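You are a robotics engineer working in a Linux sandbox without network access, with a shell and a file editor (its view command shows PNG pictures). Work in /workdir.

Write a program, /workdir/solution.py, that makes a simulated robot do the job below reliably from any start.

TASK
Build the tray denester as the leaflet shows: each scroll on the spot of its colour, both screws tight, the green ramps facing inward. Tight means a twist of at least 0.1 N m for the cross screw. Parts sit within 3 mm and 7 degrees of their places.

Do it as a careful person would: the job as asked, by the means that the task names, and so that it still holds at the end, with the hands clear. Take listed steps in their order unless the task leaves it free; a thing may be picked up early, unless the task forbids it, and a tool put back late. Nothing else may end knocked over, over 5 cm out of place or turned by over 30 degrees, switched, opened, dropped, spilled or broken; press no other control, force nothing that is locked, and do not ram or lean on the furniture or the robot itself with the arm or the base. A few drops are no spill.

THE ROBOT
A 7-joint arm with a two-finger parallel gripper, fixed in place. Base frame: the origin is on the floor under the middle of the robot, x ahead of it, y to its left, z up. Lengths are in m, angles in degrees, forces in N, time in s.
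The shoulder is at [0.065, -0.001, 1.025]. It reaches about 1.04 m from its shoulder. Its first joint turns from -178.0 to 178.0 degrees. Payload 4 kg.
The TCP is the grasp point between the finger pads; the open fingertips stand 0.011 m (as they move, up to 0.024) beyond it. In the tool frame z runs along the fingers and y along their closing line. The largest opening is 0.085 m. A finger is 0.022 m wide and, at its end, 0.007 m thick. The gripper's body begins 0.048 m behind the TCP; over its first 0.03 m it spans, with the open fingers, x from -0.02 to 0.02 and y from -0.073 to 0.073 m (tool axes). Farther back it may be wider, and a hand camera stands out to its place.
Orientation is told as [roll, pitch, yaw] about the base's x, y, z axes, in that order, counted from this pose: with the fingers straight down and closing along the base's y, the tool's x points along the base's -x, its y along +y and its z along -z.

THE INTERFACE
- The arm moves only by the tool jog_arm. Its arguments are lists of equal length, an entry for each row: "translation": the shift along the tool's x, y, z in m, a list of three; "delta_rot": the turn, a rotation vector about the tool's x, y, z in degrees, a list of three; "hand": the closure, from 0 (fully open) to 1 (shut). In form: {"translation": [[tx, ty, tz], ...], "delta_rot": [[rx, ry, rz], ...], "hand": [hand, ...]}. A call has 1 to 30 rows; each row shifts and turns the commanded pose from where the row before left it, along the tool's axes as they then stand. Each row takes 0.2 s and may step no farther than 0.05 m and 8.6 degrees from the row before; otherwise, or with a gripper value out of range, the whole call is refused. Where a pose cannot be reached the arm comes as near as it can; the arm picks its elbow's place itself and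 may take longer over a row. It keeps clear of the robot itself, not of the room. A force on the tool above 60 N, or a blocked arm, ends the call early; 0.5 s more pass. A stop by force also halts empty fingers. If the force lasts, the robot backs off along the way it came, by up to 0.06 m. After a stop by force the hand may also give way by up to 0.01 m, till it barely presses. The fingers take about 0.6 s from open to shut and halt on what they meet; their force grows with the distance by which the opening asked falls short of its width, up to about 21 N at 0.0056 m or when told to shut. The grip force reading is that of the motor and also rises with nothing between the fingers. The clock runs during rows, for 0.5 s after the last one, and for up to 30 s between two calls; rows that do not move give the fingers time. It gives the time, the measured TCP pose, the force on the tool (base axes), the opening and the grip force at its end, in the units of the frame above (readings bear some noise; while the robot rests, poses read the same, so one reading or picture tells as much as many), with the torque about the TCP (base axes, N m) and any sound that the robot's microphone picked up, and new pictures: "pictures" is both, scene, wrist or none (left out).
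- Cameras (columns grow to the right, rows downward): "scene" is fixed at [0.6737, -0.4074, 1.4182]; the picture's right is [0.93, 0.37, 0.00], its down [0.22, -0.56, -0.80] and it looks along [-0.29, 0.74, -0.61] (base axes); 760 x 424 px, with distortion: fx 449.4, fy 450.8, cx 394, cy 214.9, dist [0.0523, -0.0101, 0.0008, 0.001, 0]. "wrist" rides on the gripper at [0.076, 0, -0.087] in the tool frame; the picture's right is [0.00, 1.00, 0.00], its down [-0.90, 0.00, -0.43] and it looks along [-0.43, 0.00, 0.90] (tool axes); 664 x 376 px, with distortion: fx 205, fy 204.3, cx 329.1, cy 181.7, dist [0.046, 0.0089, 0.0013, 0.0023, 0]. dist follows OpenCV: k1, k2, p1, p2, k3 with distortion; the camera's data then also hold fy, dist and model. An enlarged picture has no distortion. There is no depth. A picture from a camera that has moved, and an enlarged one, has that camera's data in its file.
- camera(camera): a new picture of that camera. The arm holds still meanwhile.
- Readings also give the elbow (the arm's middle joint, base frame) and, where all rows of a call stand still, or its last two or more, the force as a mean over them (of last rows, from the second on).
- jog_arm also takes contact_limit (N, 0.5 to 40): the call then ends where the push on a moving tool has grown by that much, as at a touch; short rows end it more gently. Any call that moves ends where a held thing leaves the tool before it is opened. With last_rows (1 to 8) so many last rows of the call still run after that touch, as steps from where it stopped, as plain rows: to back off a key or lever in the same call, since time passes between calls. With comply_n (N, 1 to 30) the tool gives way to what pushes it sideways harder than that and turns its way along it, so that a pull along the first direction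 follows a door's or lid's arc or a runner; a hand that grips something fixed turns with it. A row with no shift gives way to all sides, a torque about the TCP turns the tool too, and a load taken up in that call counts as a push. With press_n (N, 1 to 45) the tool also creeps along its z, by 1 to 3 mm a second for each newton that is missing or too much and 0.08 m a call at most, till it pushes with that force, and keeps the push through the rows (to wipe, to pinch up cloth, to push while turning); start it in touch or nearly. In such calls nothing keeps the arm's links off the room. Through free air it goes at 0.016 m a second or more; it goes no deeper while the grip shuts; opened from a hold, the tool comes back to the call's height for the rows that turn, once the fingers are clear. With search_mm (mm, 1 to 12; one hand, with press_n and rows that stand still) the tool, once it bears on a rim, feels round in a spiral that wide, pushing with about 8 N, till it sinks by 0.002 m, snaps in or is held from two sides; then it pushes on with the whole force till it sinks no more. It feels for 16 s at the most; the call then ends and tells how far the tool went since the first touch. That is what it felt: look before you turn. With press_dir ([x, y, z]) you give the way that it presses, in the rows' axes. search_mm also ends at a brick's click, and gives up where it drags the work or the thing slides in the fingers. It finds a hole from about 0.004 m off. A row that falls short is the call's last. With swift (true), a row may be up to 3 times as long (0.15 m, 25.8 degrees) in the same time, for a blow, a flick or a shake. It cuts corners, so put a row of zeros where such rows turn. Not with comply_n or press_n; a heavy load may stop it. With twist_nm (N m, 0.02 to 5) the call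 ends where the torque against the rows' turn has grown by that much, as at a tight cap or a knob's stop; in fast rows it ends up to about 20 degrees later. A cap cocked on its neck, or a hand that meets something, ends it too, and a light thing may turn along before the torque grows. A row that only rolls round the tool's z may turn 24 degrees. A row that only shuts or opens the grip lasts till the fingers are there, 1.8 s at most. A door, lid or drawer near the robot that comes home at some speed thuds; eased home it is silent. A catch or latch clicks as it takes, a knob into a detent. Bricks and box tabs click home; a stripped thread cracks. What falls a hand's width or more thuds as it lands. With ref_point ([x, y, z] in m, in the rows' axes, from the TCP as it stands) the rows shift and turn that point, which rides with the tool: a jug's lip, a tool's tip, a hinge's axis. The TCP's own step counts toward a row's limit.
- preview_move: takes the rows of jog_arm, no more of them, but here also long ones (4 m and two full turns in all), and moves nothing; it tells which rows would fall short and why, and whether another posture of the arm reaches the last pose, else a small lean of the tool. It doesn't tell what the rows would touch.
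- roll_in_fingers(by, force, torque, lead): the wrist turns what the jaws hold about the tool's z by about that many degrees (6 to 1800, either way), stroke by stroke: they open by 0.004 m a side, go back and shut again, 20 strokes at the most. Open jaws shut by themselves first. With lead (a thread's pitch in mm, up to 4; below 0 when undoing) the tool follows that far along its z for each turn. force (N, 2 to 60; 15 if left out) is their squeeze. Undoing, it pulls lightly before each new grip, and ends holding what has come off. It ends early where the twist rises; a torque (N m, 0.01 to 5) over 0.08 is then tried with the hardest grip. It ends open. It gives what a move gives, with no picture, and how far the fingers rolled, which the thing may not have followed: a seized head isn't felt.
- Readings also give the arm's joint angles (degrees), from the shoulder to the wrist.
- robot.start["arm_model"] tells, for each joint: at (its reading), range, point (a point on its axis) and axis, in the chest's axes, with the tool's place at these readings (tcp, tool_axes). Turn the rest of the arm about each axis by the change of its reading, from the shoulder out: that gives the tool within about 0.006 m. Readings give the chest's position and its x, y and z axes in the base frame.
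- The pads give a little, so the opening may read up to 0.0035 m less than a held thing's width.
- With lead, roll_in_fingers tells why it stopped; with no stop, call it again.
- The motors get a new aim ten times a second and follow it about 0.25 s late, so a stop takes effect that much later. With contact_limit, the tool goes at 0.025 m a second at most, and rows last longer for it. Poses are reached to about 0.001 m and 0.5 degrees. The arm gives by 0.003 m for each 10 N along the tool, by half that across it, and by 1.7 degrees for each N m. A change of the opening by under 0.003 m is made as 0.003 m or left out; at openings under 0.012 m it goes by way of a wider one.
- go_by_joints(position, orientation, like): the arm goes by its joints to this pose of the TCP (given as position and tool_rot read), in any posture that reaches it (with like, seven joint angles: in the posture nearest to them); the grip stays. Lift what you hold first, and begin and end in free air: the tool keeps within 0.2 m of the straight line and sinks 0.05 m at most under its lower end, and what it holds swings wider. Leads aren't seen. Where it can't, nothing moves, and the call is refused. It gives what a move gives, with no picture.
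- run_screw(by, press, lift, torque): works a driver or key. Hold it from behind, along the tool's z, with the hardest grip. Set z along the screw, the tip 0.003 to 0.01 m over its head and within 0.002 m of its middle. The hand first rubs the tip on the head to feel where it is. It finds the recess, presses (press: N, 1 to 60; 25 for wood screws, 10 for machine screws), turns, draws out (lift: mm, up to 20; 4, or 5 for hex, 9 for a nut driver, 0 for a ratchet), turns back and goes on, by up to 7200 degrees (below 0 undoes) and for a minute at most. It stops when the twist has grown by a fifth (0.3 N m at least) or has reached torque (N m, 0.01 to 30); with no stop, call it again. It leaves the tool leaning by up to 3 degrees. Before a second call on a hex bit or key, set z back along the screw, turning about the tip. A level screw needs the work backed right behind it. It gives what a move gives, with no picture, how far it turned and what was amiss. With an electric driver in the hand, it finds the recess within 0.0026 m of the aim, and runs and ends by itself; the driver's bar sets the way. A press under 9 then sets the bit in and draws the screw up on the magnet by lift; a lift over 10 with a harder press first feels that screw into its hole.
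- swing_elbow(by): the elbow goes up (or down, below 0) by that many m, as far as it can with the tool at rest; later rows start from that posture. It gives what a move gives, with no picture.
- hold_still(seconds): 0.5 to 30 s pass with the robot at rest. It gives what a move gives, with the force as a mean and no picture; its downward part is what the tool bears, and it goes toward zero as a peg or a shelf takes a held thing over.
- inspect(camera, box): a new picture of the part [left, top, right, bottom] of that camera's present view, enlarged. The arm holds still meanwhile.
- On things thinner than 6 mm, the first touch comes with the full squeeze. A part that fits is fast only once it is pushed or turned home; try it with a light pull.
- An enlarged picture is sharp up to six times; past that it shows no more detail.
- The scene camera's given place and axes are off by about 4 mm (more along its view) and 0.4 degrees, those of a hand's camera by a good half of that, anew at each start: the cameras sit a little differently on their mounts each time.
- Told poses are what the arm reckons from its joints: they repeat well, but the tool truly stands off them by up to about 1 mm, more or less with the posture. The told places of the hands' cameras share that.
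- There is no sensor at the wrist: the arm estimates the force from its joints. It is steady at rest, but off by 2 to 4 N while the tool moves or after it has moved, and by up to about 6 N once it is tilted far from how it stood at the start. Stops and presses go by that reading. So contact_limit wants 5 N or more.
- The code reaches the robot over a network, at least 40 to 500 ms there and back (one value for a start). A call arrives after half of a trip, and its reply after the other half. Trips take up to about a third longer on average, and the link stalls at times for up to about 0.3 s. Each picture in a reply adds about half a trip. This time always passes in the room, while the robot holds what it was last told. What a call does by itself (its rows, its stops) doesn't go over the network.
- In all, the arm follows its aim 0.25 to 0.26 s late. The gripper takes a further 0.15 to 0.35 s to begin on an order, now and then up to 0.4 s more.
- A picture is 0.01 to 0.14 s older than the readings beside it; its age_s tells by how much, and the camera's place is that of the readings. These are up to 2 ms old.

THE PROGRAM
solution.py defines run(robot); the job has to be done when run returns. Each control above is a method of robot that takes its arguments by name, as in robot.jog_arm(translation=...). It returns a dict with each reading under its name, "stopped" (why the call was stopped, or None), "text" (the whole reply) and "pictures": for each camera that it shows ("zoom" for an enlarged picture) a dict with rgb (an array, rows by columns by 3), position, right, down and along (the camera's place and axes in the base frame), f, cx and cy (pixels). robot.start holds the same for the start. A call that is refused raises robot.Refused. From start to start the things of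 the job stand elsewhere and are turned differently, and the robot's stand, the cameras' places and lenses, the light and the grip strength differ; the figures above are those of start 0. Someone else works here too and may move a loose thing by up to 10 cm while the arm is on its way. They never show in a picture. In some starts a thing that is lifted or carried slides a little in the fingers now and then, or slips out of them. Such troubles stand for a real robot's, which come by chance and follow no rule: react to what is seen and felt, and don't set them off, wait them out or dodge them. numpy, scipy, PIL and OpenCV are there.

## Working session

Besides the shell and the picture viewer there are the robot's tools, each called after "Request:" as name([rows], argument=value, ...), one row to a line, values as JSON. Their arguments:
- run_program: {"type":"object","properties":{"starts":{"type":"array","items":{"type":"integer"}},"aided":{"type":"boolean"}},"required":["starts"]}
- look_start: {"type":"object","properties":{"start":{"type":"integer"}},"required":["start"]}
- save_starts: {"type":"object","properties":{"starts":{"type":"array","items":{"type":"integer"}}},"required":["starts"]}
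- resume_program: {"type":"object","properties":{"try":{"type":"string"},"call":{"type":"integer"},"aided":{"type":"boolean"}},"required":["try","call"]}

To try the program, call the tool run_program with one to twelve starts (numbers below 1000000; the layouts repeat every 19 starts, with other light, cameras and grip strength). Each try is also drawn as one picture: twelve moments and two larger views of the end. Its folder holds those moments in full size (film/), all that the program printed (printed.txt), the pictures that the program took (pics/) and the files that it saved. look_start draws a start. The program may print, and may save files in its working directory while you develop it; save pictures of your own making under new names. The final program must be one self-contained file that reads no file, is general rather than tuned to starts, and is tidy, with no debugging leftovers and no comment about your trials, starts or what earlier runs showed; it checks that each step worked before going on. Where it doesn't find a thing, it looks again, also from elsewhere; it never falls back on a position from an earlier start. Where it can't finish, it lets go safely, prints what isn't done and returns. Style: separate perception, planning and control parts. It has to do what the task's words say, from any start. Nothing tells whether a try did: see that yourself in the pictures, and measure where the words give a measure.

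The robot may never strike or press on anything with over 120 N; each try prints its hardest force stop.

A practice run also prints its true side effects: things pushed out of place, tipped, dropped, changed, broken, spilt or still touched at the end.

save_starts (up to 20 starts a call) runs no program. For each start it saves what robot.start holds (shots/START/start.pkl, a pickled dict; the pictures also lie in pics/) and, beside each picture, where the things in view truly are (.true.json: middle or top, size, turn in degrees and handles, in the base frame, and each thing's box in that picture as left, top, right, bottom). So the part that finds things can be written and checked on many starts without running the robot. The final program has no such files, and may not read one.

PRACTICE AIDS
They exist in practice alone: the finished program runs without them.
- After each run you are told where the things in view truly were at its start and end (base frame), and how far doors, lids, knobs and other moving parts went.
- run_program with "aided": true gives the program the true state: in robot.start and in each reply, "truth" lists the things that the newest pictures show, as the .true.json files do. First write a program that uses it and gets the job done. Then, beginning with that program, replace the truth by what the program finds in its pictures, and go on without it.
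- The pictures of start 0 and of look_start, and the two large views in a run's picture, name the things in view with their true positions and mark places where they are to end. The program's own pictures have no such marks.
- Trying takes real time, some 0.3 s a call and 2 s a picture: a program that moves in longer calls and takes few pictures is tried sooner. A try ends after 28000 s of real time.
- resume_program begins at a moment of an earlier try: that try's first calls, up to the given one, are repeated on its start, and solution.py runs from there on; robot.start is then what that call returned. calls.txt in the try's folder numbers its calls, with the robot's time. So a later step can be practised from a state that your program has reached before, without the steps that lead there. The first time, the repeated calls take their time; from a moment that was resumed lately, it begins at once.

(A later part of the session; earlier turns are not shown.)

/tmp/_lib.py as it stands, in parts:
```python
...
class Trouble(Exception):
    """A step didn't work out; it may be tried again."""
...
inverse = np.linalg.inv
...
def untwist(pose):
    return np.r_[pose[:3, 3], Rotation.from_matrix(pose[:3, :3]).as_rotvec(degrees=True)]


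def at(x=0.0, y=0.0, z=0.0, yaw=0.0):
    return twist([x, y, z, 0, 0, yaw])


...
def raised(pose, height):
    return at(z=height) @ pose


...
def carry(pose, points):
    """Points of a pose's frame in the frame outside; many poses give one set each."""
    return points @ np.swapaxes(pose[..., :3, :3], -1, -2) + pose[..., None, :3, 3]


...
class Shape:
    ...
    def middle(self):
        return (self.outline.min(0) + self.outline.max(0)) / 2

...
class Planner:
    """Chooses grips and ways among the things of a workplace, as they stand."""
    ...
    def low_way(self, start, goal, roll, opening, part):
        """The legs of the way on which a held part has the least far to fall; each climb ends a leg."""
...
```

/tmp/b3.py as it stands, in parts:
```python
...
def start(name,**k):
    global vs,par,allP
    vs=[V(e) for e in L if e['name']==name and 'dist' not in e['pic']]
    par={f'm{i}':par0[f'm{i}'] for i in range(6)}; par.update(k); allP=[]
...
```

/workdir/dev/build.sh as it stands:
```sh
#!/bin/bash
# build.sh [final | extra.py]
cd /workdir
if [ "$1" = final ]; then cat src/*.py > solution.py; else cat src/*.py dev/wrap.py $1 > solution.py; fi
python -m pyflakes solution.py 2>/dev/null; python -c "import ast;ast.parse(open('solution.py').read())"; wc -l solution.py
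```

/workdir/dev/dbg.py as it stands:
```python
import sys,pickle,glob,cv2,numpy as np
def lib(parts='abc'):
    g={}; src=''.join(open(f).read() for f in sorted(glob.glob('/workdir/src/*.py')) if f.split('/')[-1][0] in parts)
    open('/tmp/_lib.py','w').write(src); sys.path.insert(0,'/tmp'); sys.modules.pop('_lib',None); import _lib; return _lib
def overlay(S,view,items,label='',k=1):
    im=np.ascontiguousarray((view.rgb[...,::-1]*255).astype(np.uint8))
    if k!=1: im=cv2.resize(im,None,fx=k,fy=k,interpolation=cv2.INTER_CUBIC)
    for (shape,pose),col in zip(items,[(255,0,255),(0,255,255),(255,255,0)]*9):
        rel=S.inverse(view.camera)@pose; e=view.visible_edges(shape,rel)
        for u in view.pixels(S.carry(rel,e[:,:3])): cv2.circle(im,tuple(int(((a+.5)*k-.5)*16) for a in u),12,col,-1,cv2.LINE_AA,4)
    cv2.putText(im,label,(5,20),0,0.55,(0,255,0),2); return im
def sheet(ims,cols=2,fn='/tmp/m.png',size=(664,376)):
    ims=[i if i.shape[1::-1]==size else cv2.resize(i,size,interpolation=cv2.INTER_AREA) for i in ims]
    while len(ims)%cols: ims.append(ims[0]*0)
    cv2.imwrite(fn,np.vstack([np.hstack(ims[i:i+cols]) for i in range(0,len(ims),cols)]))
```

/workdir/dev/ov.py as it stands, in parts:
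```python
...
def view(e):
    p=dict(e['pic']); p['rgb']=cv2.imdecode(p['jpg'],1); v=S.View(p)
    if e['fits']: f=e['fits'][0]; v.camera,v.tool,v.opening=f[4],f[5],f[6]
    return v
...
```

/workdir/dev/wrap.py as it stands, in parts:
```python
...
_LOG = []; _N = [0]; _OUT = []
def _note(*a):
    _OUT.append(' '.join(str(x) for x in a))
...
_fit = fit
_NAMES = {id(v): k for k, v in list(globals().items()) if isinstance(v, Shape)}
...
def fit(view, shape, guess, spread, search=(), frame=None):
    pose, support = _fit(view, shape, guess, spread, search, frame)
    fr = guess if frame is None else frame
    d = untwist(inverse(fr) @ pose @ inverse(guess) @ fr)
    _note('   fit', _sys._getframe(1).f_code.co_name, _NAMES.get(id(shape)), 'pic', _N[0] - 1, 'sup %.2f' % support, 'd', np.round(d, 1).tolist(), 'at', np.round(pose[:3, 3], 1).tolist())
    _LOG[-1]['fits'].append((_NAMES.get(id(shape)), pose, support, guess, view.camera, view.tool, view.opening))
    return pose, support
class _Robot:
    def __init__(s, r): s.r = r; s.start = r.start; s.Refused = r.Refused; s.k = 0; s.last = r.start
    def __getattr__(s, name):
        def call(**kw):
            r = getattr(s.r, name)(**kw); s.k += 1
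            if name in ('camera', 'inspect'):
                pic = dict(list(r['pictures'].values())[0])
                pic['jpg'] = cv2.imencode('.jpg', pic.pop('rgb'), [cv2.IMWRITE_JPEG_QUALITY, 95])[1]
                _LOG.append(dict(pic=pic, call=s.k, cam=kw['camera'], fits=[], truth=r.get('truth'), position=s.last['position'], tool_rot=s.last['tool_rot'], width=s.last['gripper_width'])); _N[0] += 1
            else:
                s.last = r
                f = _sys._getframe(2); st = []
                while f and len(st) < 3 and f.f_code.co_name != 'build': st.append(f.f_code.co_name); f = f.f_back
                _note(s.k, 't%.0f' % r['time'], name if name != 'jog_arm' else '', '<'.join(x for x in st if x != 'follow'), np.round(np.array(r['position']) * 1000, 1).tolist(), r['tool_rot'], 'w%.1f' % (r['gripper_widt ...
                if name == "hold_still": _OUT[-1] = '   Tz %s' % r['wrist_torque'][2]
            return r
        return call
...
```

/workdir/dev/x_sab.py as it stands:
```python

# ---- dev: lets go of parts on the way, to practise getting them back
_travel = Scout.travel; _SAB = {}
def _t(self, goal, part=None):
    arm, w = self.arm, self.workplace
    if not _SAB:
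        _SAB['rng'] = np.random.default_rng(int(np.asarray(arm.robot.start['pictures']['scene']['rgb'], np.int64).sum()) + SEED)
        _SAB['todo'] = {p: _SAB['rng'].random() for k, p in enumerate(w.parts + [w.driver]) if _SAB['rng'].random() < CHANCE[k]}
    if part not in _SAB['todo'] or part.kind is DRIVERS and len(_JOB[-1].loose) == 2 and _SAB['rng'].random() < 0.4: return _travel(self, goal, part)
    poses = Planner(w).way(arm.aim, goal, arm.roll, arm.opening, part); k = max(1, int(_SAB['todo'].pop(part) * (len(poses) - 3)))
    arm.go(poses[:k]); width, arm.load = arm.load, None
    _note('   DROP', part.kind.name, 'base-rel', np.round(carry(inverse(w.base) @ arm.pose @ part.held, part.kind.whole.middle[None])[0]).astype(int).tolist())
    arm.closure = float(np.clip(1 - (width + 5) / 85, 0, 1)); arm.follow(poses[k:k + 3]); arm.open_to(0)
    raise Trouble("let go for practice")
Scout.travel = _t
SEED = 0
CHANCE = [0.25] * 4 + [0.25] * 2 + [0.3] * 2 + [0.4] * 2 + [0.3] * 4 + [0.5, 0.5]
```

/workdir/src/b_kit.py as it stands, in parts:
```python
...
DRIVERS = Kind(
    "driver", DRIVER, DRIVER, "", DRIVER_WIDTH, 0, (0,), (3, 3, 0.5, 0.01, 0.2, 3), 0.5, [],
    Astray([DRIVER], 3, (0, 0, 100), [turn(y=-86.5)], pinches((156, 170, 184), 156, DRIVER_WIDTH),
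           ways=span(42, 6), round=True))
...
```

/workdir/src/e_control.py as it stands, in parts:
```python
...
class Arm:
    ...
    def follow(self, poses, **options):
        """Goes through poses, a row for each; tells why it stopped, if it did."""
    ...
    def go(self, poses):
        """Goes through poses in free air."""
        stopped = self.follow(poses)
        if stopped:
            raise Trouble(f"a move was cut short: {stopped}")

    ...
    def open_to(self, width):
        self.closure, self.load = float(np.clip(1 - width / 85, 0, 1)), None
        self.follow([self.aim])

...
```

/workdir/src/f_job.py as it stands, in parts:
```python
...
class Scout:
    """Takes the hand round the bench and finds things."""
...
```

```bash
cd /workdir; cat src/e_control.py
```

```text
# ======================================================================================
# Control
# ======================================================================================

class Arm:
    """Moves the arm and the fingers. Rows count from the commanded pose, which `aim` keeps track of."""

    def __init__(self, robot):
        self.robot, self.reading = robot, robot.start
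        self.aim = self.pose
        self.closure = 0.0
        self.load = None  # the width of what the fingers should be holding

    @property
    def pose(self):
        axes = Rotation.from_euler("xyz", self.reading["tool_rot"], degrees=True).as_matrix()
        return rigid(axes, 1000 * np.array(self.reading["position"])) @ DOWN

    @property
    def opening(self):
        return 1000 * self.reading["gripper_width"]

    @property
    def roll(self):
        return self.reading["joint angles"][6]

    @property
    def contorted(self):
        """Whether the wrist has flipped over or the elbow has sunk aside."""
        _, _, elbow, _, swivel, bend, _ = self.reading["joint angles"]
        return bend < 0 or abs(swivel) > 120 or abs(elbow) > 80

    def call(self, name, aim, loaded=False, **arguments):
        """Runs a control that should leave the tool at `aim`; tells why it stopped, if it did.

        Unless the arm gives under a load, what it misses by is put down to the commanded pose.
        """
        try:
            self.reading = getattr(self.robot, name)(**arguments)
        except self.robot.Refused as refusal:
            raise Trouble(f"the robot refused a move: {refusal}") from None
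        stopped, off = self.reading["stopped"], untwist(inverse(aim) @ self.pose)
        astray = (abs(off) > (1.5, 1.5, 3, 0.7, 0.7, 0.7)).any()
        self.aim = aim @ twist(off * (1 if stopped else 0 if loaded else 1 if astray else 0.2))
        if self.load and ("left the tool" in (stopped or "") or abs(self.opening - self.load) > min(4, self.load / 4)):
            self.load = None
            raise Trouble("it has slipped from the fingers")
        return stopped

    def picture(self, camera, frame=None):
        if frame is None:
            return self.robot.camera(camera=camera)["pictures"][camera]
        return self.robot.inspect(camera=camera, box=frame)["pictures"]["zoom"]

    def follow(self, poses, **options):
        """Goes through poses, a row for each; tells why it stopped, if it did."""
        rows = np.array([untwist(inverse(a) @ b) for a, b in zip([self.aim] + poses, poses)])
        for batch in np.array_split(np.arange(len(rows)), -(-len(rows) // 30)):
            stopped = self.call("jog_arm", poses[batch[-1]], translation=(rows[batch, :3] / 1000).tolist(),
                                delta_rot=rows[batch, 3:].tolist(), hand=[self.closure] * len(batch), **options)
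            if stopped:
                return stopped
        return None

    def go(self, poses):
        """Goes through poses in free air."""
        stopped = self.follow(poses)
        if stopped:
            raise Trouble(f"a move was cut short: {stopped}")

    def move(self, goal, step=20.0):
        self.go(route(self.aim, goal, step))

    def swing(self, goal):
        """A straight move that turns the way round that the last joint can go."""
        self.go(route(self.aim, goal, 30, self.roll))

    def settle(self, goal, step=20.0):
        """A straight move that has to end at its goal, and that notes how far the arm sags there."""
        for _ in range(3):
            self.move(goal, step)
            self.aim[2, 3] = self.pose[2, 3]
            if length(self.reading["force"]) > 14:
                raise Trouble("something is in the way")
            if length(self.pose[:2, 3] - goal[:2, 3]) < 1.2 and abs(self.pose[2, 3] - goal[2, 3]) < 3:
                return
        if length(self.pose[:3, 3] - goal[:3, 3]) > 3:
            raise Trouble("the arm doesn't get there")

    def rise(self, height, step=6.0):
        self.move(within_reach(raised(self.aim, height)), step)

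    def feel(self, goal, limit):
        """A slow move straight down that ends at a touch; tells how far above its goal the hand stays."""
        stopped = self.follow(route(self.aim, goal, 3.0), loaded=True, contact_limit=limit)
        short = self.pose[2, 3] - goal[2, 3]
        self.aim = raised(goal, short if stopped else 0)
        return short

    def lift_elbow(self):
        if abs(self.reading["joint angles"][2]) > 35:
            self.call("swing_elbow", self.aim, by=0.4)

    def straighten(self):
        """Takes the empty hand up and in, and there brings the arm back to its usual posture."""
        home, joints = home_posture(self.aim)
        self.rise(max(CLEAR_HEIGHT + 30 - self.aim[2, 3], 0), 20)
        self.move(rigid(self.aim[:3, :3], home[:3, 3]), 30)
        angles = Rotation.from_matrix((home @ DOWN)[:3, :3]).as_euler("xyz", degrees=True)
        self.call("go_by_joints", home, position=(home[:3, 3] / 1000).tolist(), orientation=angles.tolist(), like=joints)

    def open_to(self, width):
        self.closure, self.load = float(np.clip(1 - width / 85, 0, 1)), None
        self.follow([self.aim])

    def close_on(self, width):
        """Shuts the fingers; tells whether they hold something of this width."""
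        self.open_to(0)
        if abs(self.opening - width) < 3:
            self.load = self.opening
        return self.load is not None

    def roll_in(self, angle):
        """Turns a held screw in with the fingers, which end open."""
        self.load = None
        self.call("roll_in_fingers", self.aim, by=angle, lead=1)

    def pause(self):
        self.call("hold_still", self.aim, loaded=True, seconds=0.5)

    def twist_felt(self):
        """The twist (N m) with which the work resists a clockwise turn."""
        readings = []
        for _ in range(4):
            self.pause()
            readings.append(self.reading["wrist_torque"][2])
        return np.mean(readings)
```

```bash
cd /workdir; cat src/f_job.py
```

```text
# ======================================================================================
# The job
# ======================================================================================

ATTEMPTS = 10
NUDGES = [at(), at()] + [at(yaw=yaw) @ at(x=far) @ at(yaw=-yaw) for far, yaws in ((1.3, (0, 180, 90, 270)), (2.2, ROUND))
                         for yaw in yaws]
STROKE = 128.0  # the driver turns from this far to one side of the wrist's middle to the other
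IN_HAND = (1.5, 0.7, 0.7, 0.01, 0.01, 0.7)  # how far a part may sit from where it was gripped
TIGHT = 0.3     # N m, with room for the arm's rough reading


class Scout:
    """Takes the hand round the bench and finds things."""

    def __init__(self, arm, workplace):
        self.arm, self.eyes, self.workplace = arm, Eyes(arm), workplace

    def travel(self, goal):
        """Takes the empty hand to a pose."""
        arm = self.arm
        if arm.contorted:
            arm.straighten()
        arm.go(Planner(self.workplace).way(arm.aim, goal, arm.roll, arm.opening))
        arm.lift_elbow()

    def bring(self, part, place, above):
        """Carries a held part to above a place, and sees before each leg of the way whether it has slid."""
        arm, legs = self.arm, None
        while legs != []:
            held = self.look_at_held(part, IN_HAND)[0] if part.firm else part.held
            slid = has_slid(part.held, held)
            if slid or legs is None:
                part.held = held if slid else part.held
                planner, goal = Planner(self.workplace), place @ inverse(part.held)
                if slid and not planner.has_room(goal, arm.opening):
                    raise Trouble("it has slid in the fingers")
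                legs = planner.low_way(arm.aim, raised(goal, above), arm.roll, arm.opening, part)
            arm.go(legs.pop(0))
        arm.lift_elbow()

    def stand_back(self, pose):
        """Goes to a pose to look from, or to above it if something stands there."""
        planner = Planner(self.workplace)
        self.travel(within_reach(planner.skimming([pose], hand_points(round(self.arm.opening)), 15)[0]))

    def find_base(self):
        """Finds the base and, from three sides of it, how the hand's camera sits."""
        arm, eyes = self.arm, self.eyes
        for place in self.base_places():
            self.travel(look_pose(place))
            for guess, _ in spot(eyes.wrist(), BASE_PATTERN, at(*place), 250, range(0, 180, 3))[:1]:
                if guess[:3, 1] @ (guess[:3, 3] - SHOULDER) < 0:
                    guess = guess @ at(yaw=180)
                guess, views = raised(guess, PLATE_HEIGHT), []
                for yaw, height in ((0, 85), (0, 200), (-90, 140), (180, 200), (180, 85)):
                    arm.swing(within_reach(guess @ at(z=height, yaw=yaw) @ DOWN @ at(x=-35)))
                    views.append(eyes.wrist(BASE, guess, 12))
                try:
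                    base, mount = calibrate(views, guess, eyes.mount)
                    base = raised(base, self.feel_post(base))
                except Trouble as trouble:
                    print(trouble)
                    continue
                self.workplace.base, eyes.mount = refine(views, base, mount, 0.01)
                return
        raise Trouble("the base wasn't found")

    def get_bearings(self):
        """Finds all that stands on the bench; the leaflet from before and after the hand has gone aside to a board."""
        workplace, first = self.workplace, self.eyes.scene()
        self.arm.lift_elbow()
        self.find_base()
        self.locate(workplace.stage)
        workplace.leaflet = find_leaflet([first, self.eyes.scene()], raised(workplace.base, -PLATE_HEIGHT))
        for holder in sorted(workplace.holders[1:], key=lambda holder: holder.shape is not FRAME):
            with suppress(Trouble):
                self.locate(holder)

    def base_places(self):
        middle = at(*SHOULDER[:2], BENCH_HEIGHT)
        for guess, _ in spot(self.eyes.scene(), BASE_PATTERN, middle, 900, range(0, 180, 4), 5):
            yield guess[:3, 3]
        for yaw in (45, 0, 90, -45):
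            yield (middle @ at(yaw=yaw) @ at(x=550))[:3, 3]

    def feel_post(self, base):
        """How much higher than thought the base is, by a touch on its near post."""
        touch = base @ at(*POST + FINGERTIP * UP, 180) @ DOWN
        self.arm.open_to(0)
        self.arm.move(raised(touch, 30))
        self.arm.settle(raised(touch, 14))
        height = self.arm.feel(raised(touch, -14), 6) - 14
        self.arm.rise(30)
        self.arm.open_to(85)
        if height < -12:
            raise Trouble("the base's post wasn't felt")
        return height

    def pattern_of(self, holder):
        """A holder's colours; those of a board include what still stands on it."""
        return holder.pattern + [(part.kind.colour, part.rest[2, 3] + 25, [(*part.rest[:2, 3], 12, 12, 1)])
                                 for part in self.workplace.parts
                                 if part.holder is holder and holder.shape is BOARD and part.kind.colour and part.at_rest]

    def likely_places(self, holder):
        """Where it was last seen, where the scene camera suggests, and then all along the bench."""
        bench = raised(self.workplace.base, -PLATE_HEIGHT)
        if holder.pose is not None:
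            yield holder.pose[:3, 3]
        for guess, score in spot(self.eyes.scene(), self.pattern_of(holder), bench, 600, range(0, 360, 6), 4):
            if score > 0.4:
                yield guess[:3, 3]
        for y, x in product((30, -110, 170), (330, -330)):
            yield (bench @ at(x, y))[:3, 3]

    def locate(self, holder):
        """Looks where a holder lies now; tells whether that is a new place."""
        twins = [other.pose[:3, 3] for other in self.workplace.holders
                 if other is not holder and other.shape is holder.shape and other.pose is not None]
        for place in self.likely_places(holder):
            for _ in range(3):
                self.stand_back(look_pose(place))
                found = sight(self.eyes.wrist(), holder, self.pattern_of(holder), at(*place), 220)
                if found is None or any(length(found[:3, 3] - other) < 120 for other in twins):
                    break
                off, place = length(found[:3, 3] - place), found[:3, 3]
                if off < 70:
                    moved = holder.pose is None or (abs(untwist(inverse(holder.pose) @ found)) > (5, 5, 5, 2, 2, 2)).any()
                    holder.pose = found if moved else holder.pose
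                    return moved
        raise Trouble(f"the {holder.name} wasn't found")

    def look_at(self, kind, guess, play):
        """The pose of a part that should be near `guess`, or None if it isn't there."""
        view = self.eyes.wrist(kind.shape, guess, 12)
        level = guess @ inverse(DRIVER_LYING) if kind is DRIVERS else guess
        search = span(7, 1), span(7, 1), [0], [0], [0], span(4, 2) if play[5] > 1 else [0]
        pose, support = fit(view, kind.shape, guess, play, search, level)
        return pose if support > kind.clarity and has_colour(view, kind, pose) else None

    def look_at_held(self, part, play):
        """How a part sits in the hand, and the view, in which the part hides what lies behind it."""
        tool, shape = self.arm.pose, part.kind.whole
        view = self.eyes.wrist(shape, tool @ part.held, 18)
        pose, support = fit_held(view, part.kind, tool @ part.held, play)
        held = inverse(tool) @ pose if support > 0.4 else part.held
        if support < part.shown * (0.7 if has_slid(part.held, held) else 0.5):
            part.firm = False
            raise Trouble("it has shifted in the fingers")
        part.shown = max(part.shown, support)
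        view.screens = [(shape, tool @ held)]
        return held, view

    def seat_offset(self, view, part):
        """How far a part's seat shows from where it should be."""
        workplace = self.workplace
        if part.kind is SCREWS:
            landmark, expected = BAR, workplace.base @ at(*part.seat[:2, 3], POST[2])
        else:
            landmark, expected = BASE, workplace.base
            view.screens += [(other.kind.shape, workplace.pose_of(other)) for other in workplace.parts if other.placed]
        seen, support = fit(view, landmark, expected, (1, 1, 0.01, 0.01, 0.01, 0.01))
        return (seen[:2, 3] - expected[:2, 3]) * (support > 0.5)

    def look_at_tip(self, tip):
        """A view of the driver's tip over a bar, and the tip's place in the tool's frame."""
        guess = self.arm.pose @ at(*tip) @ DOWN
        view = self.eyes.wrist(BIT, guess, 22)
        search = span(14, 0.5), span(10, 0.5), [0], [0], [0], [0]
        pose, support = fit(view, BIT, guess, (2, 1, 0.01, 0.01, 0.01, 0.01), search)
        tip = (inverse(self.arm.pose) @ pose)[:3, 3] if support > 0.6 else tip
        if abs(tip[1]) > 5:
            raise Trouble("it sits askew in the fingers")
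        return view, tip

    def survey(self, part, point, shown, radius):
        """Looks at a disc of radius `shown` from three sides for a part whose middle is within `radius` of it.

        Gives the views and what they suggest, the likeliest first.
        """
        workplace, views = self.workplace, []
        for pose in survey_poses(point):
            self.stand_back(pose)
            views.append(self.eyes.wrist(Shape(marks=[circle(0, 0, 0, shown, 10)]), at(*point), 0))
        relief = workplace.relief(part.holder if part.kind is FRAMES else None)
        return views, recognise(views, part.kind, point, radius, relief, workplace.niches(part))

    def search(self, part):
        """The pose of a part that isn't where it belongs: looks round where it was last, then farther off."""
        kind, workplace = part.kind, self.workplace
        self.arm.open_to(85)
        for holder in workplace.holders:
            if holder.shape is BOARD or holder.pose is None:
                with suppress(Trouble):
                    self.locate(holder)
        radius, size = min(45 * (1 + kind.astray.cell), 140), length(np.ptp(kind.whole.surface, axis=0)) / 2
        doubtful = []
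        for point in search_points(part.last_near, radius):
            guesses = [pose for merit, pose in self.survey(part, point, radius, radius)[1] if merit > 0.4]
            middles = [carry(pose, kind.whole.middle[None])[0] for pose in guesses]
            for k in thinned(middles, 30)[:2] if middles else ():
                views, found = self.survey(part, middles[k], size + 25, 20 + 0.4 * size)
                for merit, pose in found[:1]:
                    if kind in SCROLLS.values() and pose[2, 2] > 0.9:
                        pose = with_spin(views, kind, pose)
                    doubtful.append((merit - 0.1 * sum(length(middles[k] - miss) < 15 + size / 2 for miss in part.misses), pose))
                    if doubtful[-1][0] > 0.6:
                        return pose
        merit, pose = max(doubtful, key=lambda pair: pair[0], default=(0, None))
        if merit < 0.42:
            raise Lost(f"the {kind.name} wasn't found")
        return pose

    def find(self, part):
        if not part.at_rest:
            return part.kind.astray.righted(self.search(part))
        self.arm.open_to(part.kind.width + APPROACH_GAP)
        self.locate(part.holder)
        return self.workplace.pose_of(part)


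class Job:
    """Handles the parts and the driver."""

    def __init__(self, robot):
        self.arm, self.workplace = Arm(robot), Workplace()
        self.scout = Scout(self.arm, self.workplace)
        self.loose = [part for part in self.workplace.parts if part.kind is SCREWS]
        self.chances = 0  # after how many more troubles what is held may stay in the hand

    # ---- Taking and setting down

    def grasp(self, part, grip, way_out=()):
        """Comes down on a part from above it, takes it, draws it along a way if there is one, and lifts it off."""
        arm, pose = self.arm, grip.tool @ grip.held
        part.last_near = carry(pose, part.kind.whole.middle[None])[0]
        self.workplace.failed.append(grip.tool)
        arm.settle(raised(grip.tool, 36))
        if arm.feel(grip.tool, 10) > 3:
            raise Trouble("the fingers met something on their way down")
        if not arm.close_on(grip.width):
            part.misses.append(part.last_near)
            arm.open_to(grip.opening)
            raise Trouble("the fingers didn't close on it")
        self.workplace.failed.pop()
        part.held, part.firm, part.shown, part.last_near = inverse(arm.pose) @ pose, True, 0.0, None
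        self.chances = 2
        if way_out:
            arm.follow(way_out, contact_limit=15)
        arm.rise(CLEARANCE + 1 + part.kind.astray.hole)

    def pick(self, part, pose):
        """Takes a part that stands upright, after a last look at it; tells whether there is a grip for that."""
        kind, planner = part.kind, Planner(self.workplace, part)
        grip = planner.driver_grip(pose) if kind is DRIVERS else planner.upright_grip(part, pose)
        if grip is None:
            return False
        self.arm.open_to(grip.opening)
        self.scout.travel(within_reach(raised(grip.tool, HOVER)))
        seen, at_rest = self.scout.look_at(kind, pose, kind.play), part.at_rest
        if seen is None and at_rest:
            part.last_near = carry(pose, kind.whole.middle[None])[0]
            if self.scout.locate(part.holder):
                part.last_near = None
            raise Trouble("it isn't where it was")
        if at_rest:
            part.rest = inverse(part.holder.pose) @ seen
        if seen is not None:
            grip.tool = seen @ inverse(grip.held)
        self.grasp(part, grip)
        return True

    def lower_into(self, part, place, depth, seat):
        """Carries a held part over a place and feels it in by `depth`; `seat` tells whether that is its seat."""
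        arm, scout = self.arm, self.scout
        nudges = NUDGES[:2] + [at(yaw=yaw) for yaw in (7, -7) if part.kind in SCROLLS.values()] + NUDGES[2:]
        scout.bring(part, place, depth + CLEARANCE)
        for nudge in nudges[:8] if seat else nudges:
            held, view = scout.look_at_held(part, IN_HAND if seat else (0.7, 0.7, 0.7, 0.01, 2, 0.5))
            slid, part.held = has_slid(part.held, held), held
            goal = at(*scout.seat_offset(view, part) if seat else ()) @ place @ nudge @ inverse(held)
            if slid:
                if not Planner(self.workplace).has_room(goal, arm.opening):
                    raise Trouble("it has slid in the fingers")
                arm.rise(max(goal[2, 3] + depth + CLEARANCE - arm.aim[2, 3], 0))
            arm.settle(raised(goal, depth + 4))
            if arm.feel(raised(goal, -3), 8) < 5:
                return
            arm.move(raised(goal, depth + CLEARANCE), 6)
        self.workplace.failed.append(goal)
        raise Trouble("it doesn't go in")

    def set_down(self, part, place):
        """Carries a held part over a place and lowers it till it rests there."""
        self.scout.bring(part, place, CLEARANCE + 3)
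        self.arm.feel(raised(place @ inverse(part.held), -6 if part.firm else -45), 6)

    def release(self, part):
        """Opens the hand and takes it off; till it is seen, the part is only known to be near."""
        arm = self.arm
        part.last_near, part.held = carry(arm.pose @ part.held, part.kind.whole.middle[None])[0], None
        arm.open_to((arm.load or part.kind.width) + RELEASE_GAP)
        if abs(arm.aim[2, 1]) > 0.4:
            arm.move(arm.aim @ at(z=-30), 6)
        arm.rise(55, 10)

    def put_back(self, part):
        """Takes a held part back to its holder, and into its hole there if it is known how it is held."""
        astray, arm = part.kind.astray, self.arm
        above, here = astray.fall if part.firm else astray.hole, (arm.pose @ part.held)[:3, 3]
        homes = [(cost + 0.05 * length(home[:3, 3] - here), home) for cost, home in self.workplace.homes(part)]
        slack = 10 if part.kind is DRIVERS else 4
        home, _ = Planner(self.workplace).setting(Grip(None, part.held, arm.load, None), homes, above, slack)
        if home is None:
            raise Trouble("it can't go back to its holder as it is held")
        if astray.hole and part.firm:
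            self.lower_into(part, raised(home, above), astray.hole - above, False)
            self.release(part)
            part.rest, part.last_near = inverse(part.holder.pose) @ home, None
        else:
            self.set_down(part, raised(home, above))
            self.release(part)

    def retrieve(self, part, pose):
        """Takes a stray part back to its holder, or else moves it to where it can be taken better."""
        arm, planner = self.arm, Planner(self.workplace, part)
        part.last_near = carry(pose, part.kind.whole.middle[None])[0]
        grip, laid = planner.retrieval(part, pose)
        if grip is None:
            self.drag(part, planner.dragging(part, pose))
            return
        arm.open_to(grip.opening)
        self.scout.travel(within_reach(raised(grip.tool, 45)))
        self.grasp(part, grip, planner.freeing(part, grip))
        if laid is None:
            self.put_back(part)
        else:
            self.set_down(part, laid)
            self.release(part)

    def drag(self, part, poses):
        """Draws a part into the open under the shut fingertips."""
        if poses is None:
            part.misses.append(part.last_near)
            raise Trouble("the fingers can't get at it")
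        arm, (start, end) = self.arm, poses
        self.workplace.failed.append(start)
        arm.open_to(0)
        self.scout.travel(within_reach(raised(start, 30)))
        pressing = arm.feel(raised(start, -5), 6) - 7.5
        arm.follow([raised(start, pressing)], loaded=True)
        arm.follow(route(arm.aim, raised(end, pressing), 3), loaded=True, contact_limit=15)
        arm.rise(40)

    def recover(self, part):
        """Gets the hand clear after a trouble. What it still holds is kept, to be put back, or lowered and let go."""
        arm = self.arm
        arm.pause()
        holds = part.held is not None and arm.closure == 1 and arm.opening > 2.5
        if holds and self.chances > 0:
            self.chances -= 1
            if not (arm.load and part.firm):
                part.held, part.firm, arm.load = sunk(part, arm.pose, arm.opening), False, arm.opening
            arm.rise(CLEARANCE)
            return
        arm.load = None
        if part.held is not None:
            part.last_near, part.held = carry(arm.pose @ part.held, part.kind.whole.middle[None])[0], None
        if holds:
            arm.feel(raised(arm.aim, BENCH_HEIGHT + FINGERTIP - arm.aim[2, 3]), 6)
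            arm.open_to(arm.opening + APPROACH_GAP)
        arm.rise(40)

    def persist(self, part, step):
        """Repeats a step with a part till the step tells that it is done."""
        troubled = False
        for _ in range(ATTEMPTS):
            try:
                if troubled:
                    self.recover(part)
                troubled = False
                if step(part):
                    return
            except Trouble as trouble:
                print(f"The {part.kind.name}: {trouble}.")
                troubled = True
        self.chances = 0
        self.recover(part)
        raise Lost(f"the {part.kind.name} gave too much trouble")

    # ---- The parts

    def sits(self, part, pose):
        """Whether a part at this pose is in its seat."""
        off = inverse(self.workplace.base @ part.seat) @ pose
        turned = min(abs(wrapped(yaw_of(off) - spin)) for spin in part.kind.spins)
        return (length(off[:2, 3]) < 3 and -7 < off[2, 3] < 3 and angle_between(off[:3, 2], UP) < 6
                and (part.kind.astray.round or turned < 6))

    def fit_part(self, part):
        """One go at bringing a part to its seat; tells whether it is seen there."""
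        kind, workplace, scout = part.kind, self.workplace, self.scout
        if part.held is not None:
            self.put_back(part)
            return False
        pose = scout.find(part)
        if not self.sits(part, pose):
            if not self.pick(part, pose):
                self.retrieve(part, pose)
                return False
            seat, _ = Planner(workplace).seating(part, part.held)
            if seat is None:
                raise Trouble("its seat is out of reach as it is held")
            self.lower_into(part, seat, kind.depth, True)
            if kind is SCREWS:
                self.arm.roll_in(1620)
                seat = raised(seat, -3)
            self.release(part)
            pose = scout.look_at(kind, seat, np.maximum(kind.play, (0, 0, 2, 0, 0, 0)))
        if pose is None or not self.sits(part, pose):
            raise Trouble("it doesn't show in its seat")
        part.placed, part.last_near = True, None
        return True

    # ---- The driver

    def swing_driver(self, driver, slant):
        """Swings the driver between the pads to a slant."""
        arm, base = self.arm, self.workplace.base
        if abs(slant_of(driver.held)) > 30:
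            self.scout.bring(driver, pivot_poses(base, driver.held, slant)[0] @ driver.held, 0)
        held = driver.held
        above, beside, *swing = pivot_poses(base, held, slant)
        arm.swing(above)
        arm.settle(beside, 10)
        arm.move(swing[0], 5)
        arm.follow(swing[1:])
        driver.held = turned_about(pivot_of(held), (0, slant_of(held) - slant, 0), held)
        arm.rise(62, 15)

    def gauge(self, driver, screw):
        """Touches the bar beside a screw to note where the driver's tip is; gives the screw's foot on the bar."""
        arm, base, tip = self.arm, self.workplace.base, driver.held[:3, 3]
        frame = driving_frame(carry(base, np.array([[18, screw.seat[1, 3], BAR_TOP]]))[0], yaw_of(base), tip)
        arm.swing(driving_pose(frame, tip, 14))
        _, tip = self.scout.look_at_tip(tip)
        arm.settle(driving_pose(frame, tip, 12))
        tip = tip + (arm.feel(driving_pose(frame, tip, -10), 6) - 10) * UP
        view, driver.held[:3, 3] = self.scout.look_at_tip(tip)
        seat = raised(base @ screw.seat, -3.5)
        head, support = fit(view, SCREW, seat, (1, 1, 0.01, 0.01, 0.01, 0.01),
                            (span(3, 0.5), span(3, 0.5), [0], [0], [0], [0]))
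        arm.rise(14)
        return np.r_[(head if support > 0.6 else seat)[:2, 3], frame[2, 3]]

    def drive(self, foot, tip):
        """One stroke of the driver; tells whether the screw is tight after it."""
        arm = self.arm
        frame = driving_frame(foot, bearing(foot - SHOULDER) - 180, tip)
        arm.swing(driving_pose(frame, tip, 12, STROKE))
        arm.settle(driving_pose(frame, tip, 12, STROKE))
        pressing = arm.feel(driving_pose(frame, tip, -4, STROKE), 6) - 9
        arm.follow([driving_pose(frame, tip, pressing, STROKE)], loaded=True)
        stopped = arm.follow([driving_pose(frame, tip, pressing - (STROKE - yaw) / 360, yaw)
                              for yaw in np.linspace(STROKE, -STROKE, 31)[1:]], loaded=True, twist_nm=0.3)
        tight = False
        if stopped:
            yaw = yaw_of(inverse(frame) @ arm.pose @ DOWN)
            for more in (0, 6, 12, 18, 24, 30):
                arm.follow([driving_pose(frame, tip, pressing - 0.7, yaw - more)], loaded=True)
                tight = arm.twist_felt() > TIGHT and more > 0
                if tight:
                    break
            arm.follow([driving_pose(frame, tip, pressing, yaw - more + 4)], loaded=True)
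        arm.move(raised(arm.aim, 12 - pressing), 3)
        return tight

    def tighten(self, driver, screw):
        for _ in range(4):
            foot = self.gauge(driver, screw)
            if any(self.drive(foot, driver.held[:3, 3]) for _ in range(3)):
                self.loose.remove(screw)
                return

    def lies_home(self, driver, pose):
        ends = np.array([[0, 0, 0], [0, 0, 200]])
        return length(carry(pose, ends) - carry(self.workplace.pose_of(driver), ends), axis=1).max() < 35

    def use_driver(self, driver):
        """One go at tightening the screws and laying the driver back; tells whether all that is done."""
        if driver.held is None:
            pose = self.scout.find(driver)
            if not self.loose and self.lies_home(driver, pose):
                driver.last_near = None
                return True
            if not (self.loose and self.pick(driver, pose)):
                self.retrieve(driver, pose)
                return False
            self.swing_driver(driver, 0)
            for screw in list(self.loose):
                self.tighten(driver, screw)
        home = self.workplace.pose_of(driver)
        if driver.firm and abs(slant_of(driver.held)) < 30:
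            grip = Planner(self.workplace).driver_grip(home)
            self.swing_driver(driver, 90 if grip is None else slant_of(grip.held))
        self.put_back(driver)
        if self.scout.look_at(DRIVERS, home, DRIVERS.play) is None:
            return False
        driver.last_near = None
        return not self.loose

    def tighten_screws(self):
        try:
            self.persist(self.workplace.driver, self.use_driver)
        except Lost:
            if self.loose:
                raise
            print("The driver isn't back in its place.")

    def build(self):
        self.scout.get_bearings()
        for part in self.workplace.parts:
            if part.kind is GUIDES and self.loose:
                self.tighten_screws()
            self.persist(part, self.fit_part)
        self.scout.stand_back(look_pose(self.workplace.base[:3, 3]))


def run(robot):
    job = Job(robot)
    try:
        job.build()
    except (Trouble, Lost) as trouble:
        missing = [part.kind.name for part in job.workplace.parts if not part.placed]
        print(f"Not finished: {trouble}. Not in place: {', '.join(missing) or 'nothing'}. "
              f"Screws not tight: {len(job.loose)}.")
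```

```bash
cd /workdir; cat dev/ed.py; python - <<'E'
import re
s=open('dev/wrap.py').read()
s=s.replace("""    pose, support = _fit(view, shape, guess, spread, search, frame)
    fr =""","""    pose, support = _fit(view, shape, guess, spread, search, frame)
    if _sys._getframe(1).f_code.co_name == 'fit_held': return pose, support
    fr =""")
s=s.replace("class _Robot:","""_fit_held = fit_held
def fit_held(view, kind, guess, play):
    pose, support = _fit_held(view, kind, guess, play)
    fr = view.tool @ at(z=14)
    d = untwist(inverse(fr) @ pose @ inverse(guess) @ fr)
    _note('   held', _sys._getframe(2).f_code.co_name, kind.name, 'pic', _N[0] - 1, 'sup %.2f' % support, 'd', np.round(d, 1).tolist(), 'at', np.round(pose[:3, 3], 1).tolist())
    _LOG[-1]['fits'].append((_NAMES.get(id(kind.whole)), pose, support, guess, view.camera, view.tool, view.opening))
    return pose, support
class _Robot:""")
s=s.replace("            r = getattr(s.r, name)(**kw); s.k += 1\n","            if s.last['time'] - s.start['time'] > 3200: raise SystemError('time cap')\n            r = getattr(s.r, name)(**kw); s.k += 1\n")
open('dev/wrap.py','w').write(s)
open('dev/x_sab.py','w').write('''
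# ---- dev: lets go of parts on the way, to practise getting them back
_bring = Scout.bring; _SAB = {}
def _t(self, part, place, above):
    arm, w = self.arm, self.workplace
    if not _SAB:
        _SAB['rng'] = np.random.default_rng(int(np.asarray(arm.robot.start['pictures']['scene']['rgb'], np.int64).sum()) + SEED)
        _SAB['todo'] = {p: _SAB['rng'].random() for k, p in enumerate(w.parts + [w.driver]) if _SAB['rng'].random() < CHANCE[k]}
    if part not in _SAB['todo'] or part.kind is DRIVERS and len(_JOB[-1].loose) == 2 and _SAB['rng'].random() < 0.4: return _bring(self, part, place, above)
    poses = sum(Planner(w).low_way(arm.aim, raised(place @ inverse(part.held), above), arm.roll, arm.opening, part), []); k = max(1, int(_SAB['todo'].pop(part) * (len(poses) - 3)))
    arm.go(poses[:k]); width, arm.load = arm.load, None
    _note('   DROP', part.kind.name, 'base-rel', np.round(carry(inverse(w.base) @ arm.pose @ part.held, part.kind.whole.middle[None])[0]).astype(int).tolist())
    arm.closure = float(np.clip(1 - (width + 5) / 85, 0, 1)); arm.follow([arm.aim]); arm.open_to(width + 5)
    raise Trouble("let go for practice")
Scout.bring = _t
SEED = 0
CHANCE = [0.25] * 4 + [0.25] * 2 + [0.3] * 2 + [0.4] * 2 + [0.3] * 4 + [0.5, 0.5]
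''')
E
cat dev/plan_test.py; cat dev/way_test.py; cat dev/tr.py
```

```text
A,B,C,D,E,F=['/workdir/src/'+n+'.py' for n in 'a_geometry b_kit c_perception d_planning e_control f_job'.split()]
def sub(f,a,b,n=1):
    s=open(f).read(); assert s.count(a)>=1,(f,a); assert n==0 or s.count(a)==n,(f,a,s.count(a)); open(f,'w').write(s.replace(a,b))
def between(f,a,b,new):
    """replaces from the start of a up to the start of b"""
    s=open(f).read(); i=s.index(a); j=s.index(b,i+1) if b else len(s); open(f,'w').write(s[:i]+new+s[j:])
import sys,time; sys.path.insert(0,'/workdir/dev')
from layouts import *
for s in map(int,sys.argv[1:]):
    w=place(s); out=[]; t=time.time()
    for p in w.parts:
        if p.kind is GUIDES and p is w.parts[8]:
            d=w.driver; pl=Planner(w,d); g=pl.driver_grip(w.pose_of(d))
            out.append('DRV '+('NONE' if g is None else 'l%.0f c%.0f s%.0f'%(pl.lack(g.tool,g.opening),pl.burden(g.tool,40,g.opening),slant_of(g.held))))
        pl=Planner(w,p); pose=w.pose_of(p); g=pl.upright_grip(p,pose)
        if g is None: out.append(p.kind.name[:5]+' NONE'); p.placed=True; continue
        lack=min(length((pose@h-g.tool)[:3]) for h,_ in p.kind.grips)
        c=pl.burden(g.tool,HOVER,g.opening); p.held=g.held; pl=Planner(w); seat,c2=pl.seating(p,g.held)
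        if lack>0.5 or c>20 or c2>20 or g.opening-g.width<12: out.append('%s l%.0f g%.0f c%.0f/%.0f'%(p.kind.name.split()[-1][:3],lack,g.opening-g.width,c,c2))
        p.held=None; p.placed=True
    print(s,'%.0fs'%(time.time()-t),' | '.join(out),flush=True)
import sys,time; sys.path.insert(0,'/workdir/dev')
from layouts import *
import cv2
ims=[]
for s in map(int,sys.argv[1:]):
    w=place(s); t=time.time(); out=[]
    R=w.relief(); g=np.stack(np.meshgrid(np.arange(-480,480,1.),np.arange(260,-200,-1.),[0.]),-1)[:,:,0]
    im=cv2.cvtColor(np.uint8(np.clip(60+3*(R.height(carry(w.base,g))-740),0,255)),cv2.COLOR_GRAY2BGR)
    for n,p in enumerate(w.parts[:8]+[w.driver]+w.parts[8:]):
        pl=Planner(w,p); pose=w.pose_of(p); drv=p is w.driver
        gr=pl.driver_grip(pose) if drv else pl.upright_grip(p,pose); p.held=gr.held; pl=Planner(w)
        if drv: goal=pivot_poses(w.base,p.held,0)[0]
        else: goal=raised(pl.seating(p,gr.held)[0]@inverse(p.held),p.kind.depth+CLEARANCE)
        start=raised(gr.tool,8+p.kind.astray.hole); t0=time.time()
        legs=pl.low_way(start,goal,roll_of(start),gr.width,p); poses=sum(legs,[]); dt=time.time()-t0
        body=carry(p.held,p.kind.whole.surface); hand=hand_points(round(gr.width))
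        fine=[q for a,b in zip([start]+poses,poses) for q in route(a,b,3)]
        hr=min(pl.relief.headroom(carry(q,np.vstack([body,hand])),2) for q in fine)
        fall=[carry(q,body)[:,2].min()-pl.relief.height(carry(q,body)).mean() for q in poses]
        out.append('%s %dL %dr h%.0f f%.0f/%.0f'%(p.kind.name.split()[-1][:3],len(legs),len(poses),hr,np.median(fall),np.percentile(fall,85)))
        for q,f in zip(poses,fall):
            m=carry(inverse(w.base)@q,body.mean(0)[None])[0]; cv2.circle(im,(int(m[0]+480),int(260-m[1])),2,(0,200,0) if f<12 else (0,220,255) if f<25 else (0,0,255),-1)
        p.held=None; p.placed=not drv
    print(s,'%.0fs'%(time.time()-t),' | '.join(out),flush=True); ims.append(im)
if len(ims)%2: ims.append(ims[0]*0)
cv2.imwrite('/tmp/m.png',np.vstack([np.hstack(ims[i:i+2]) for i in range(0,min(len(ims),4),2)]))
import sys,re
for run in sys.argv[2:]:
    print('#####',run); L=open(f'/workdir/runs/{run}/log.txt').read().split('\n'); blocks=[]
    for l in L:
        if l.startswith('=='): blocks.append([l])
        elif blocks: blocks[-1].append(l)
    for b in blocks:
        if sys.argv[1]!='all' and sys.argv[1] not in b[0]: continue
        ev=[l for l in b if re.match(r'\s+(DROP|REC|PLAN)|>>',l)]
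        if not ev: continue
        print(b[0]); out=[]
        for l in b[1:]:
            if re.match(r'\s+REC',l):
                m=re.match(r'\s+REC .*? pic (\d+) (r\d+) ?(.*)',l); f=m[3].split(' ; ')[0]
                f=re.sub(r' ax\[.*?, .*?, (.*?)\]',r' z\1',f).replace(', ',',')
                out.append(f'p{m[1]}{m[2]} {f}')
            elif re.match(r'\s+(DROP|PLAN)',l): out.append(re.sub(r'(blue|yellow|cross|bearing|end|guide|top) \w+ |base-rel ','',l.strip()).replace(', ',','))
            elif l.startswith('>>'): out.append('!!'+l.split(': ')[1][:28] if ': ' in l else l)
            elif 'feel<lower_into' in l: out.append('in')
            elif 'feel<drag' in l: out.append('drag')
            elif 'feel<set_down' in l: out.append('set')
        print('   ',' | '.join(out)[:1500])
```

```bash
cd /workdir; dev/build.sh dev/x_trace.py; (python dev/plan_test.py 0 1 2 3 4 5 6 7 8 9 > /tmp/p1.txt & python dev/plan_test.py 10 11 12 13 14 15 16 17 18 > /tmp/p2.txt; wait); cat /tmp/p1.txt /tmp/p2.txt; python dev/way_test.py 14 15 16 17
```

```text
2380 solution.py
10 2s DRV l0 c4 s86
11 2s bar l1 g13 c15/3 | DRV l0 c3 s75 | fra l2 g13 c15/0
12 2s DRV l0 c4 s81
13 2s DRV l0 c3 s86
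14 2s bar l1 g13 c14/3 | DRV l0 c3 s86
15 2s DRV l0 c7 s74
16 2s bar l1 g13 c13/3 | DRV l0 c3 s86 | fra l2 g13 c13/0
17 2s DRV l0 c3 s86
18 2s bar l1 g13 c14/3 | DRV l0 c3 s63
14 8s scr 6L 61r h7 f17/33 | scr 4L 57r h7 f13/33 | scr 3L 44r h7 f7/28 | scr 3L 43r h7 f7/28 | bar 4L 47r h7 f32/54 | bar 4L 50r h7 f39/58 | scr 3L 38r h7 f11/29 | scr 3L 35r h7 f12/29 | dri 2L 57r h9 f13/28 | gui 2L 69r h7 f8/17 | gui 2L 45r h7 f8/19 | rod 2L 49r h7 f7/22 | rod 3L 30r h7 f7/24 | rod 3L 44r h7 f7/21 | rod 3L 36r h7 f7/20 | fra 3L 43r h8 f137/167
15 8s scr 3L 44r h7 f25/41 | scr 2L 44r h7 f9/32 | scr 3L 46r h7 f7/28 | scr 3L 45r h7 f7/28 | bar 4L 43r h8 f33/55 | bar 3L 37r h8 f27/55 | scr 3L 35r h7 f12/31 | scr 3L 32r h7 f17/31 | dri 3L 57r h8 f9/28 | gui 3L 67r h7 f8/16 | gui 2L 39r h7 f8/22 | rod 3L 54r h7 f7/27 | rod 3L 32r h7 f7/23 | rod 3L 46r h7 f7/20 | rod 3L 38r h7 f7/23 | fra 4L 46r h8 f131/167
16 8s scr 3L 47r h7 f26/33 | scr 3L 35r h7 f24/33 | scr 3L 41r h7 f7/30 | scr 3L 38r h7 f7/31 | bar 3L 47r h7 f26/56 | bar 3L 50r h8 f28/58 | scr 3L 32r h7 f10/32 | scr 2L 34r h7 f11/28 | dri 2L 56r h10 f13/24 | gui 3L 72r h7 f10/22 | gui 3L 37r h7 f14/23 | rod 4L 56r h7 f7/27 | rod 2L 28r h7 f7/26 | rod 3L 44r h7 f7/21 | rod 3L 32r h7 f7/23 | fra 2L 34r h9 f147/168
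17 8s scr 3L 50r h7 f23/32 | scr 4L 39r h7 f22/33 | scr 3L 43r h7 f7/28 | scr 3L 43r h7 f7/31 | bar 3L 53r h8 f19/37 | bar 2L 43r h8 f29/61 | scr 3L 37r h7 f10/29 | scr 3L 36r h7 f13/28 | dri 2L 56r h10 f13/23 | gui 2L 74r h7 f8/16 | gui 2L 35r h7 f13/23 | rod 2L 48r h7 f7/22 | rod 2L 30r h7 f7/27 | rod 3L 46r h7 f7/20 | rod 2L 35r h7 f7/25 | fra 4L 40r h10 f145/166Traceback (most recent call last):
  File "/workdir/dev/plan_test.py", line 4, in <module>
    w=place(s); out=[]; t=time.time()
  File "/workdir/dev/layouts.py", line 30, in place
    b,H=pickle.load(open('/workdir/dev/layouts.pkl','rb'))[s]; w=Workplace(); w.base=b; w.leaflet=H['leaf']
                                                                 ^^^^^^^^^
NameError: name 'Workplace' is not defined
```

```bash
cd /workdir; python dev/plan_test.py 0 1 2 3 4 5 6 7 8 9; cat dev/layouts.py | head -12
```

```text
0 2s DRV l0 c3 s87
1 2s DRV l0 c4 s80
2 2s DRV l0 c3 s86
3 2s bar l1 g13 c15/2 | DRV l0 c4 s86
4 2s DRV l0 c3 s86
5 2s bar l1 g13 c14/2 | DRV l0 c4 s87
6 2s DRV l0 c3 s87
7 2s DRV l0 c3 s86
8 2s DRV l0 c4 s69
9 2s DRV l0 c4 s86
import sys,json,pickle,os,glob; sys.path.insert(0,'/workdir/dev')
from dbg import lib
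S=lib('abcd')
from _lib import *
def make():
    out={}
    for s in range(19):
        st=pickle.load(open(f'/workdir/shots/{s}/start.pkl','rb')); v=View(st['pictures']['scene'])
        T=[t for f in glob.glob(f'/workdir/shots/{s}/pics/*.true.json') for t in json.load(open(f))['things']]
        b=spot(v,BASE_PATTERN,at(60,0,740),900,range(0,180,2),4)[0][0]
        if b[:3,1]@(b[:3,3]-SHOULDER)<0: b=b@at(yaw=180)
        b=at(*b[:2,3],770,round(yaw_of(b)/45)*45)
```

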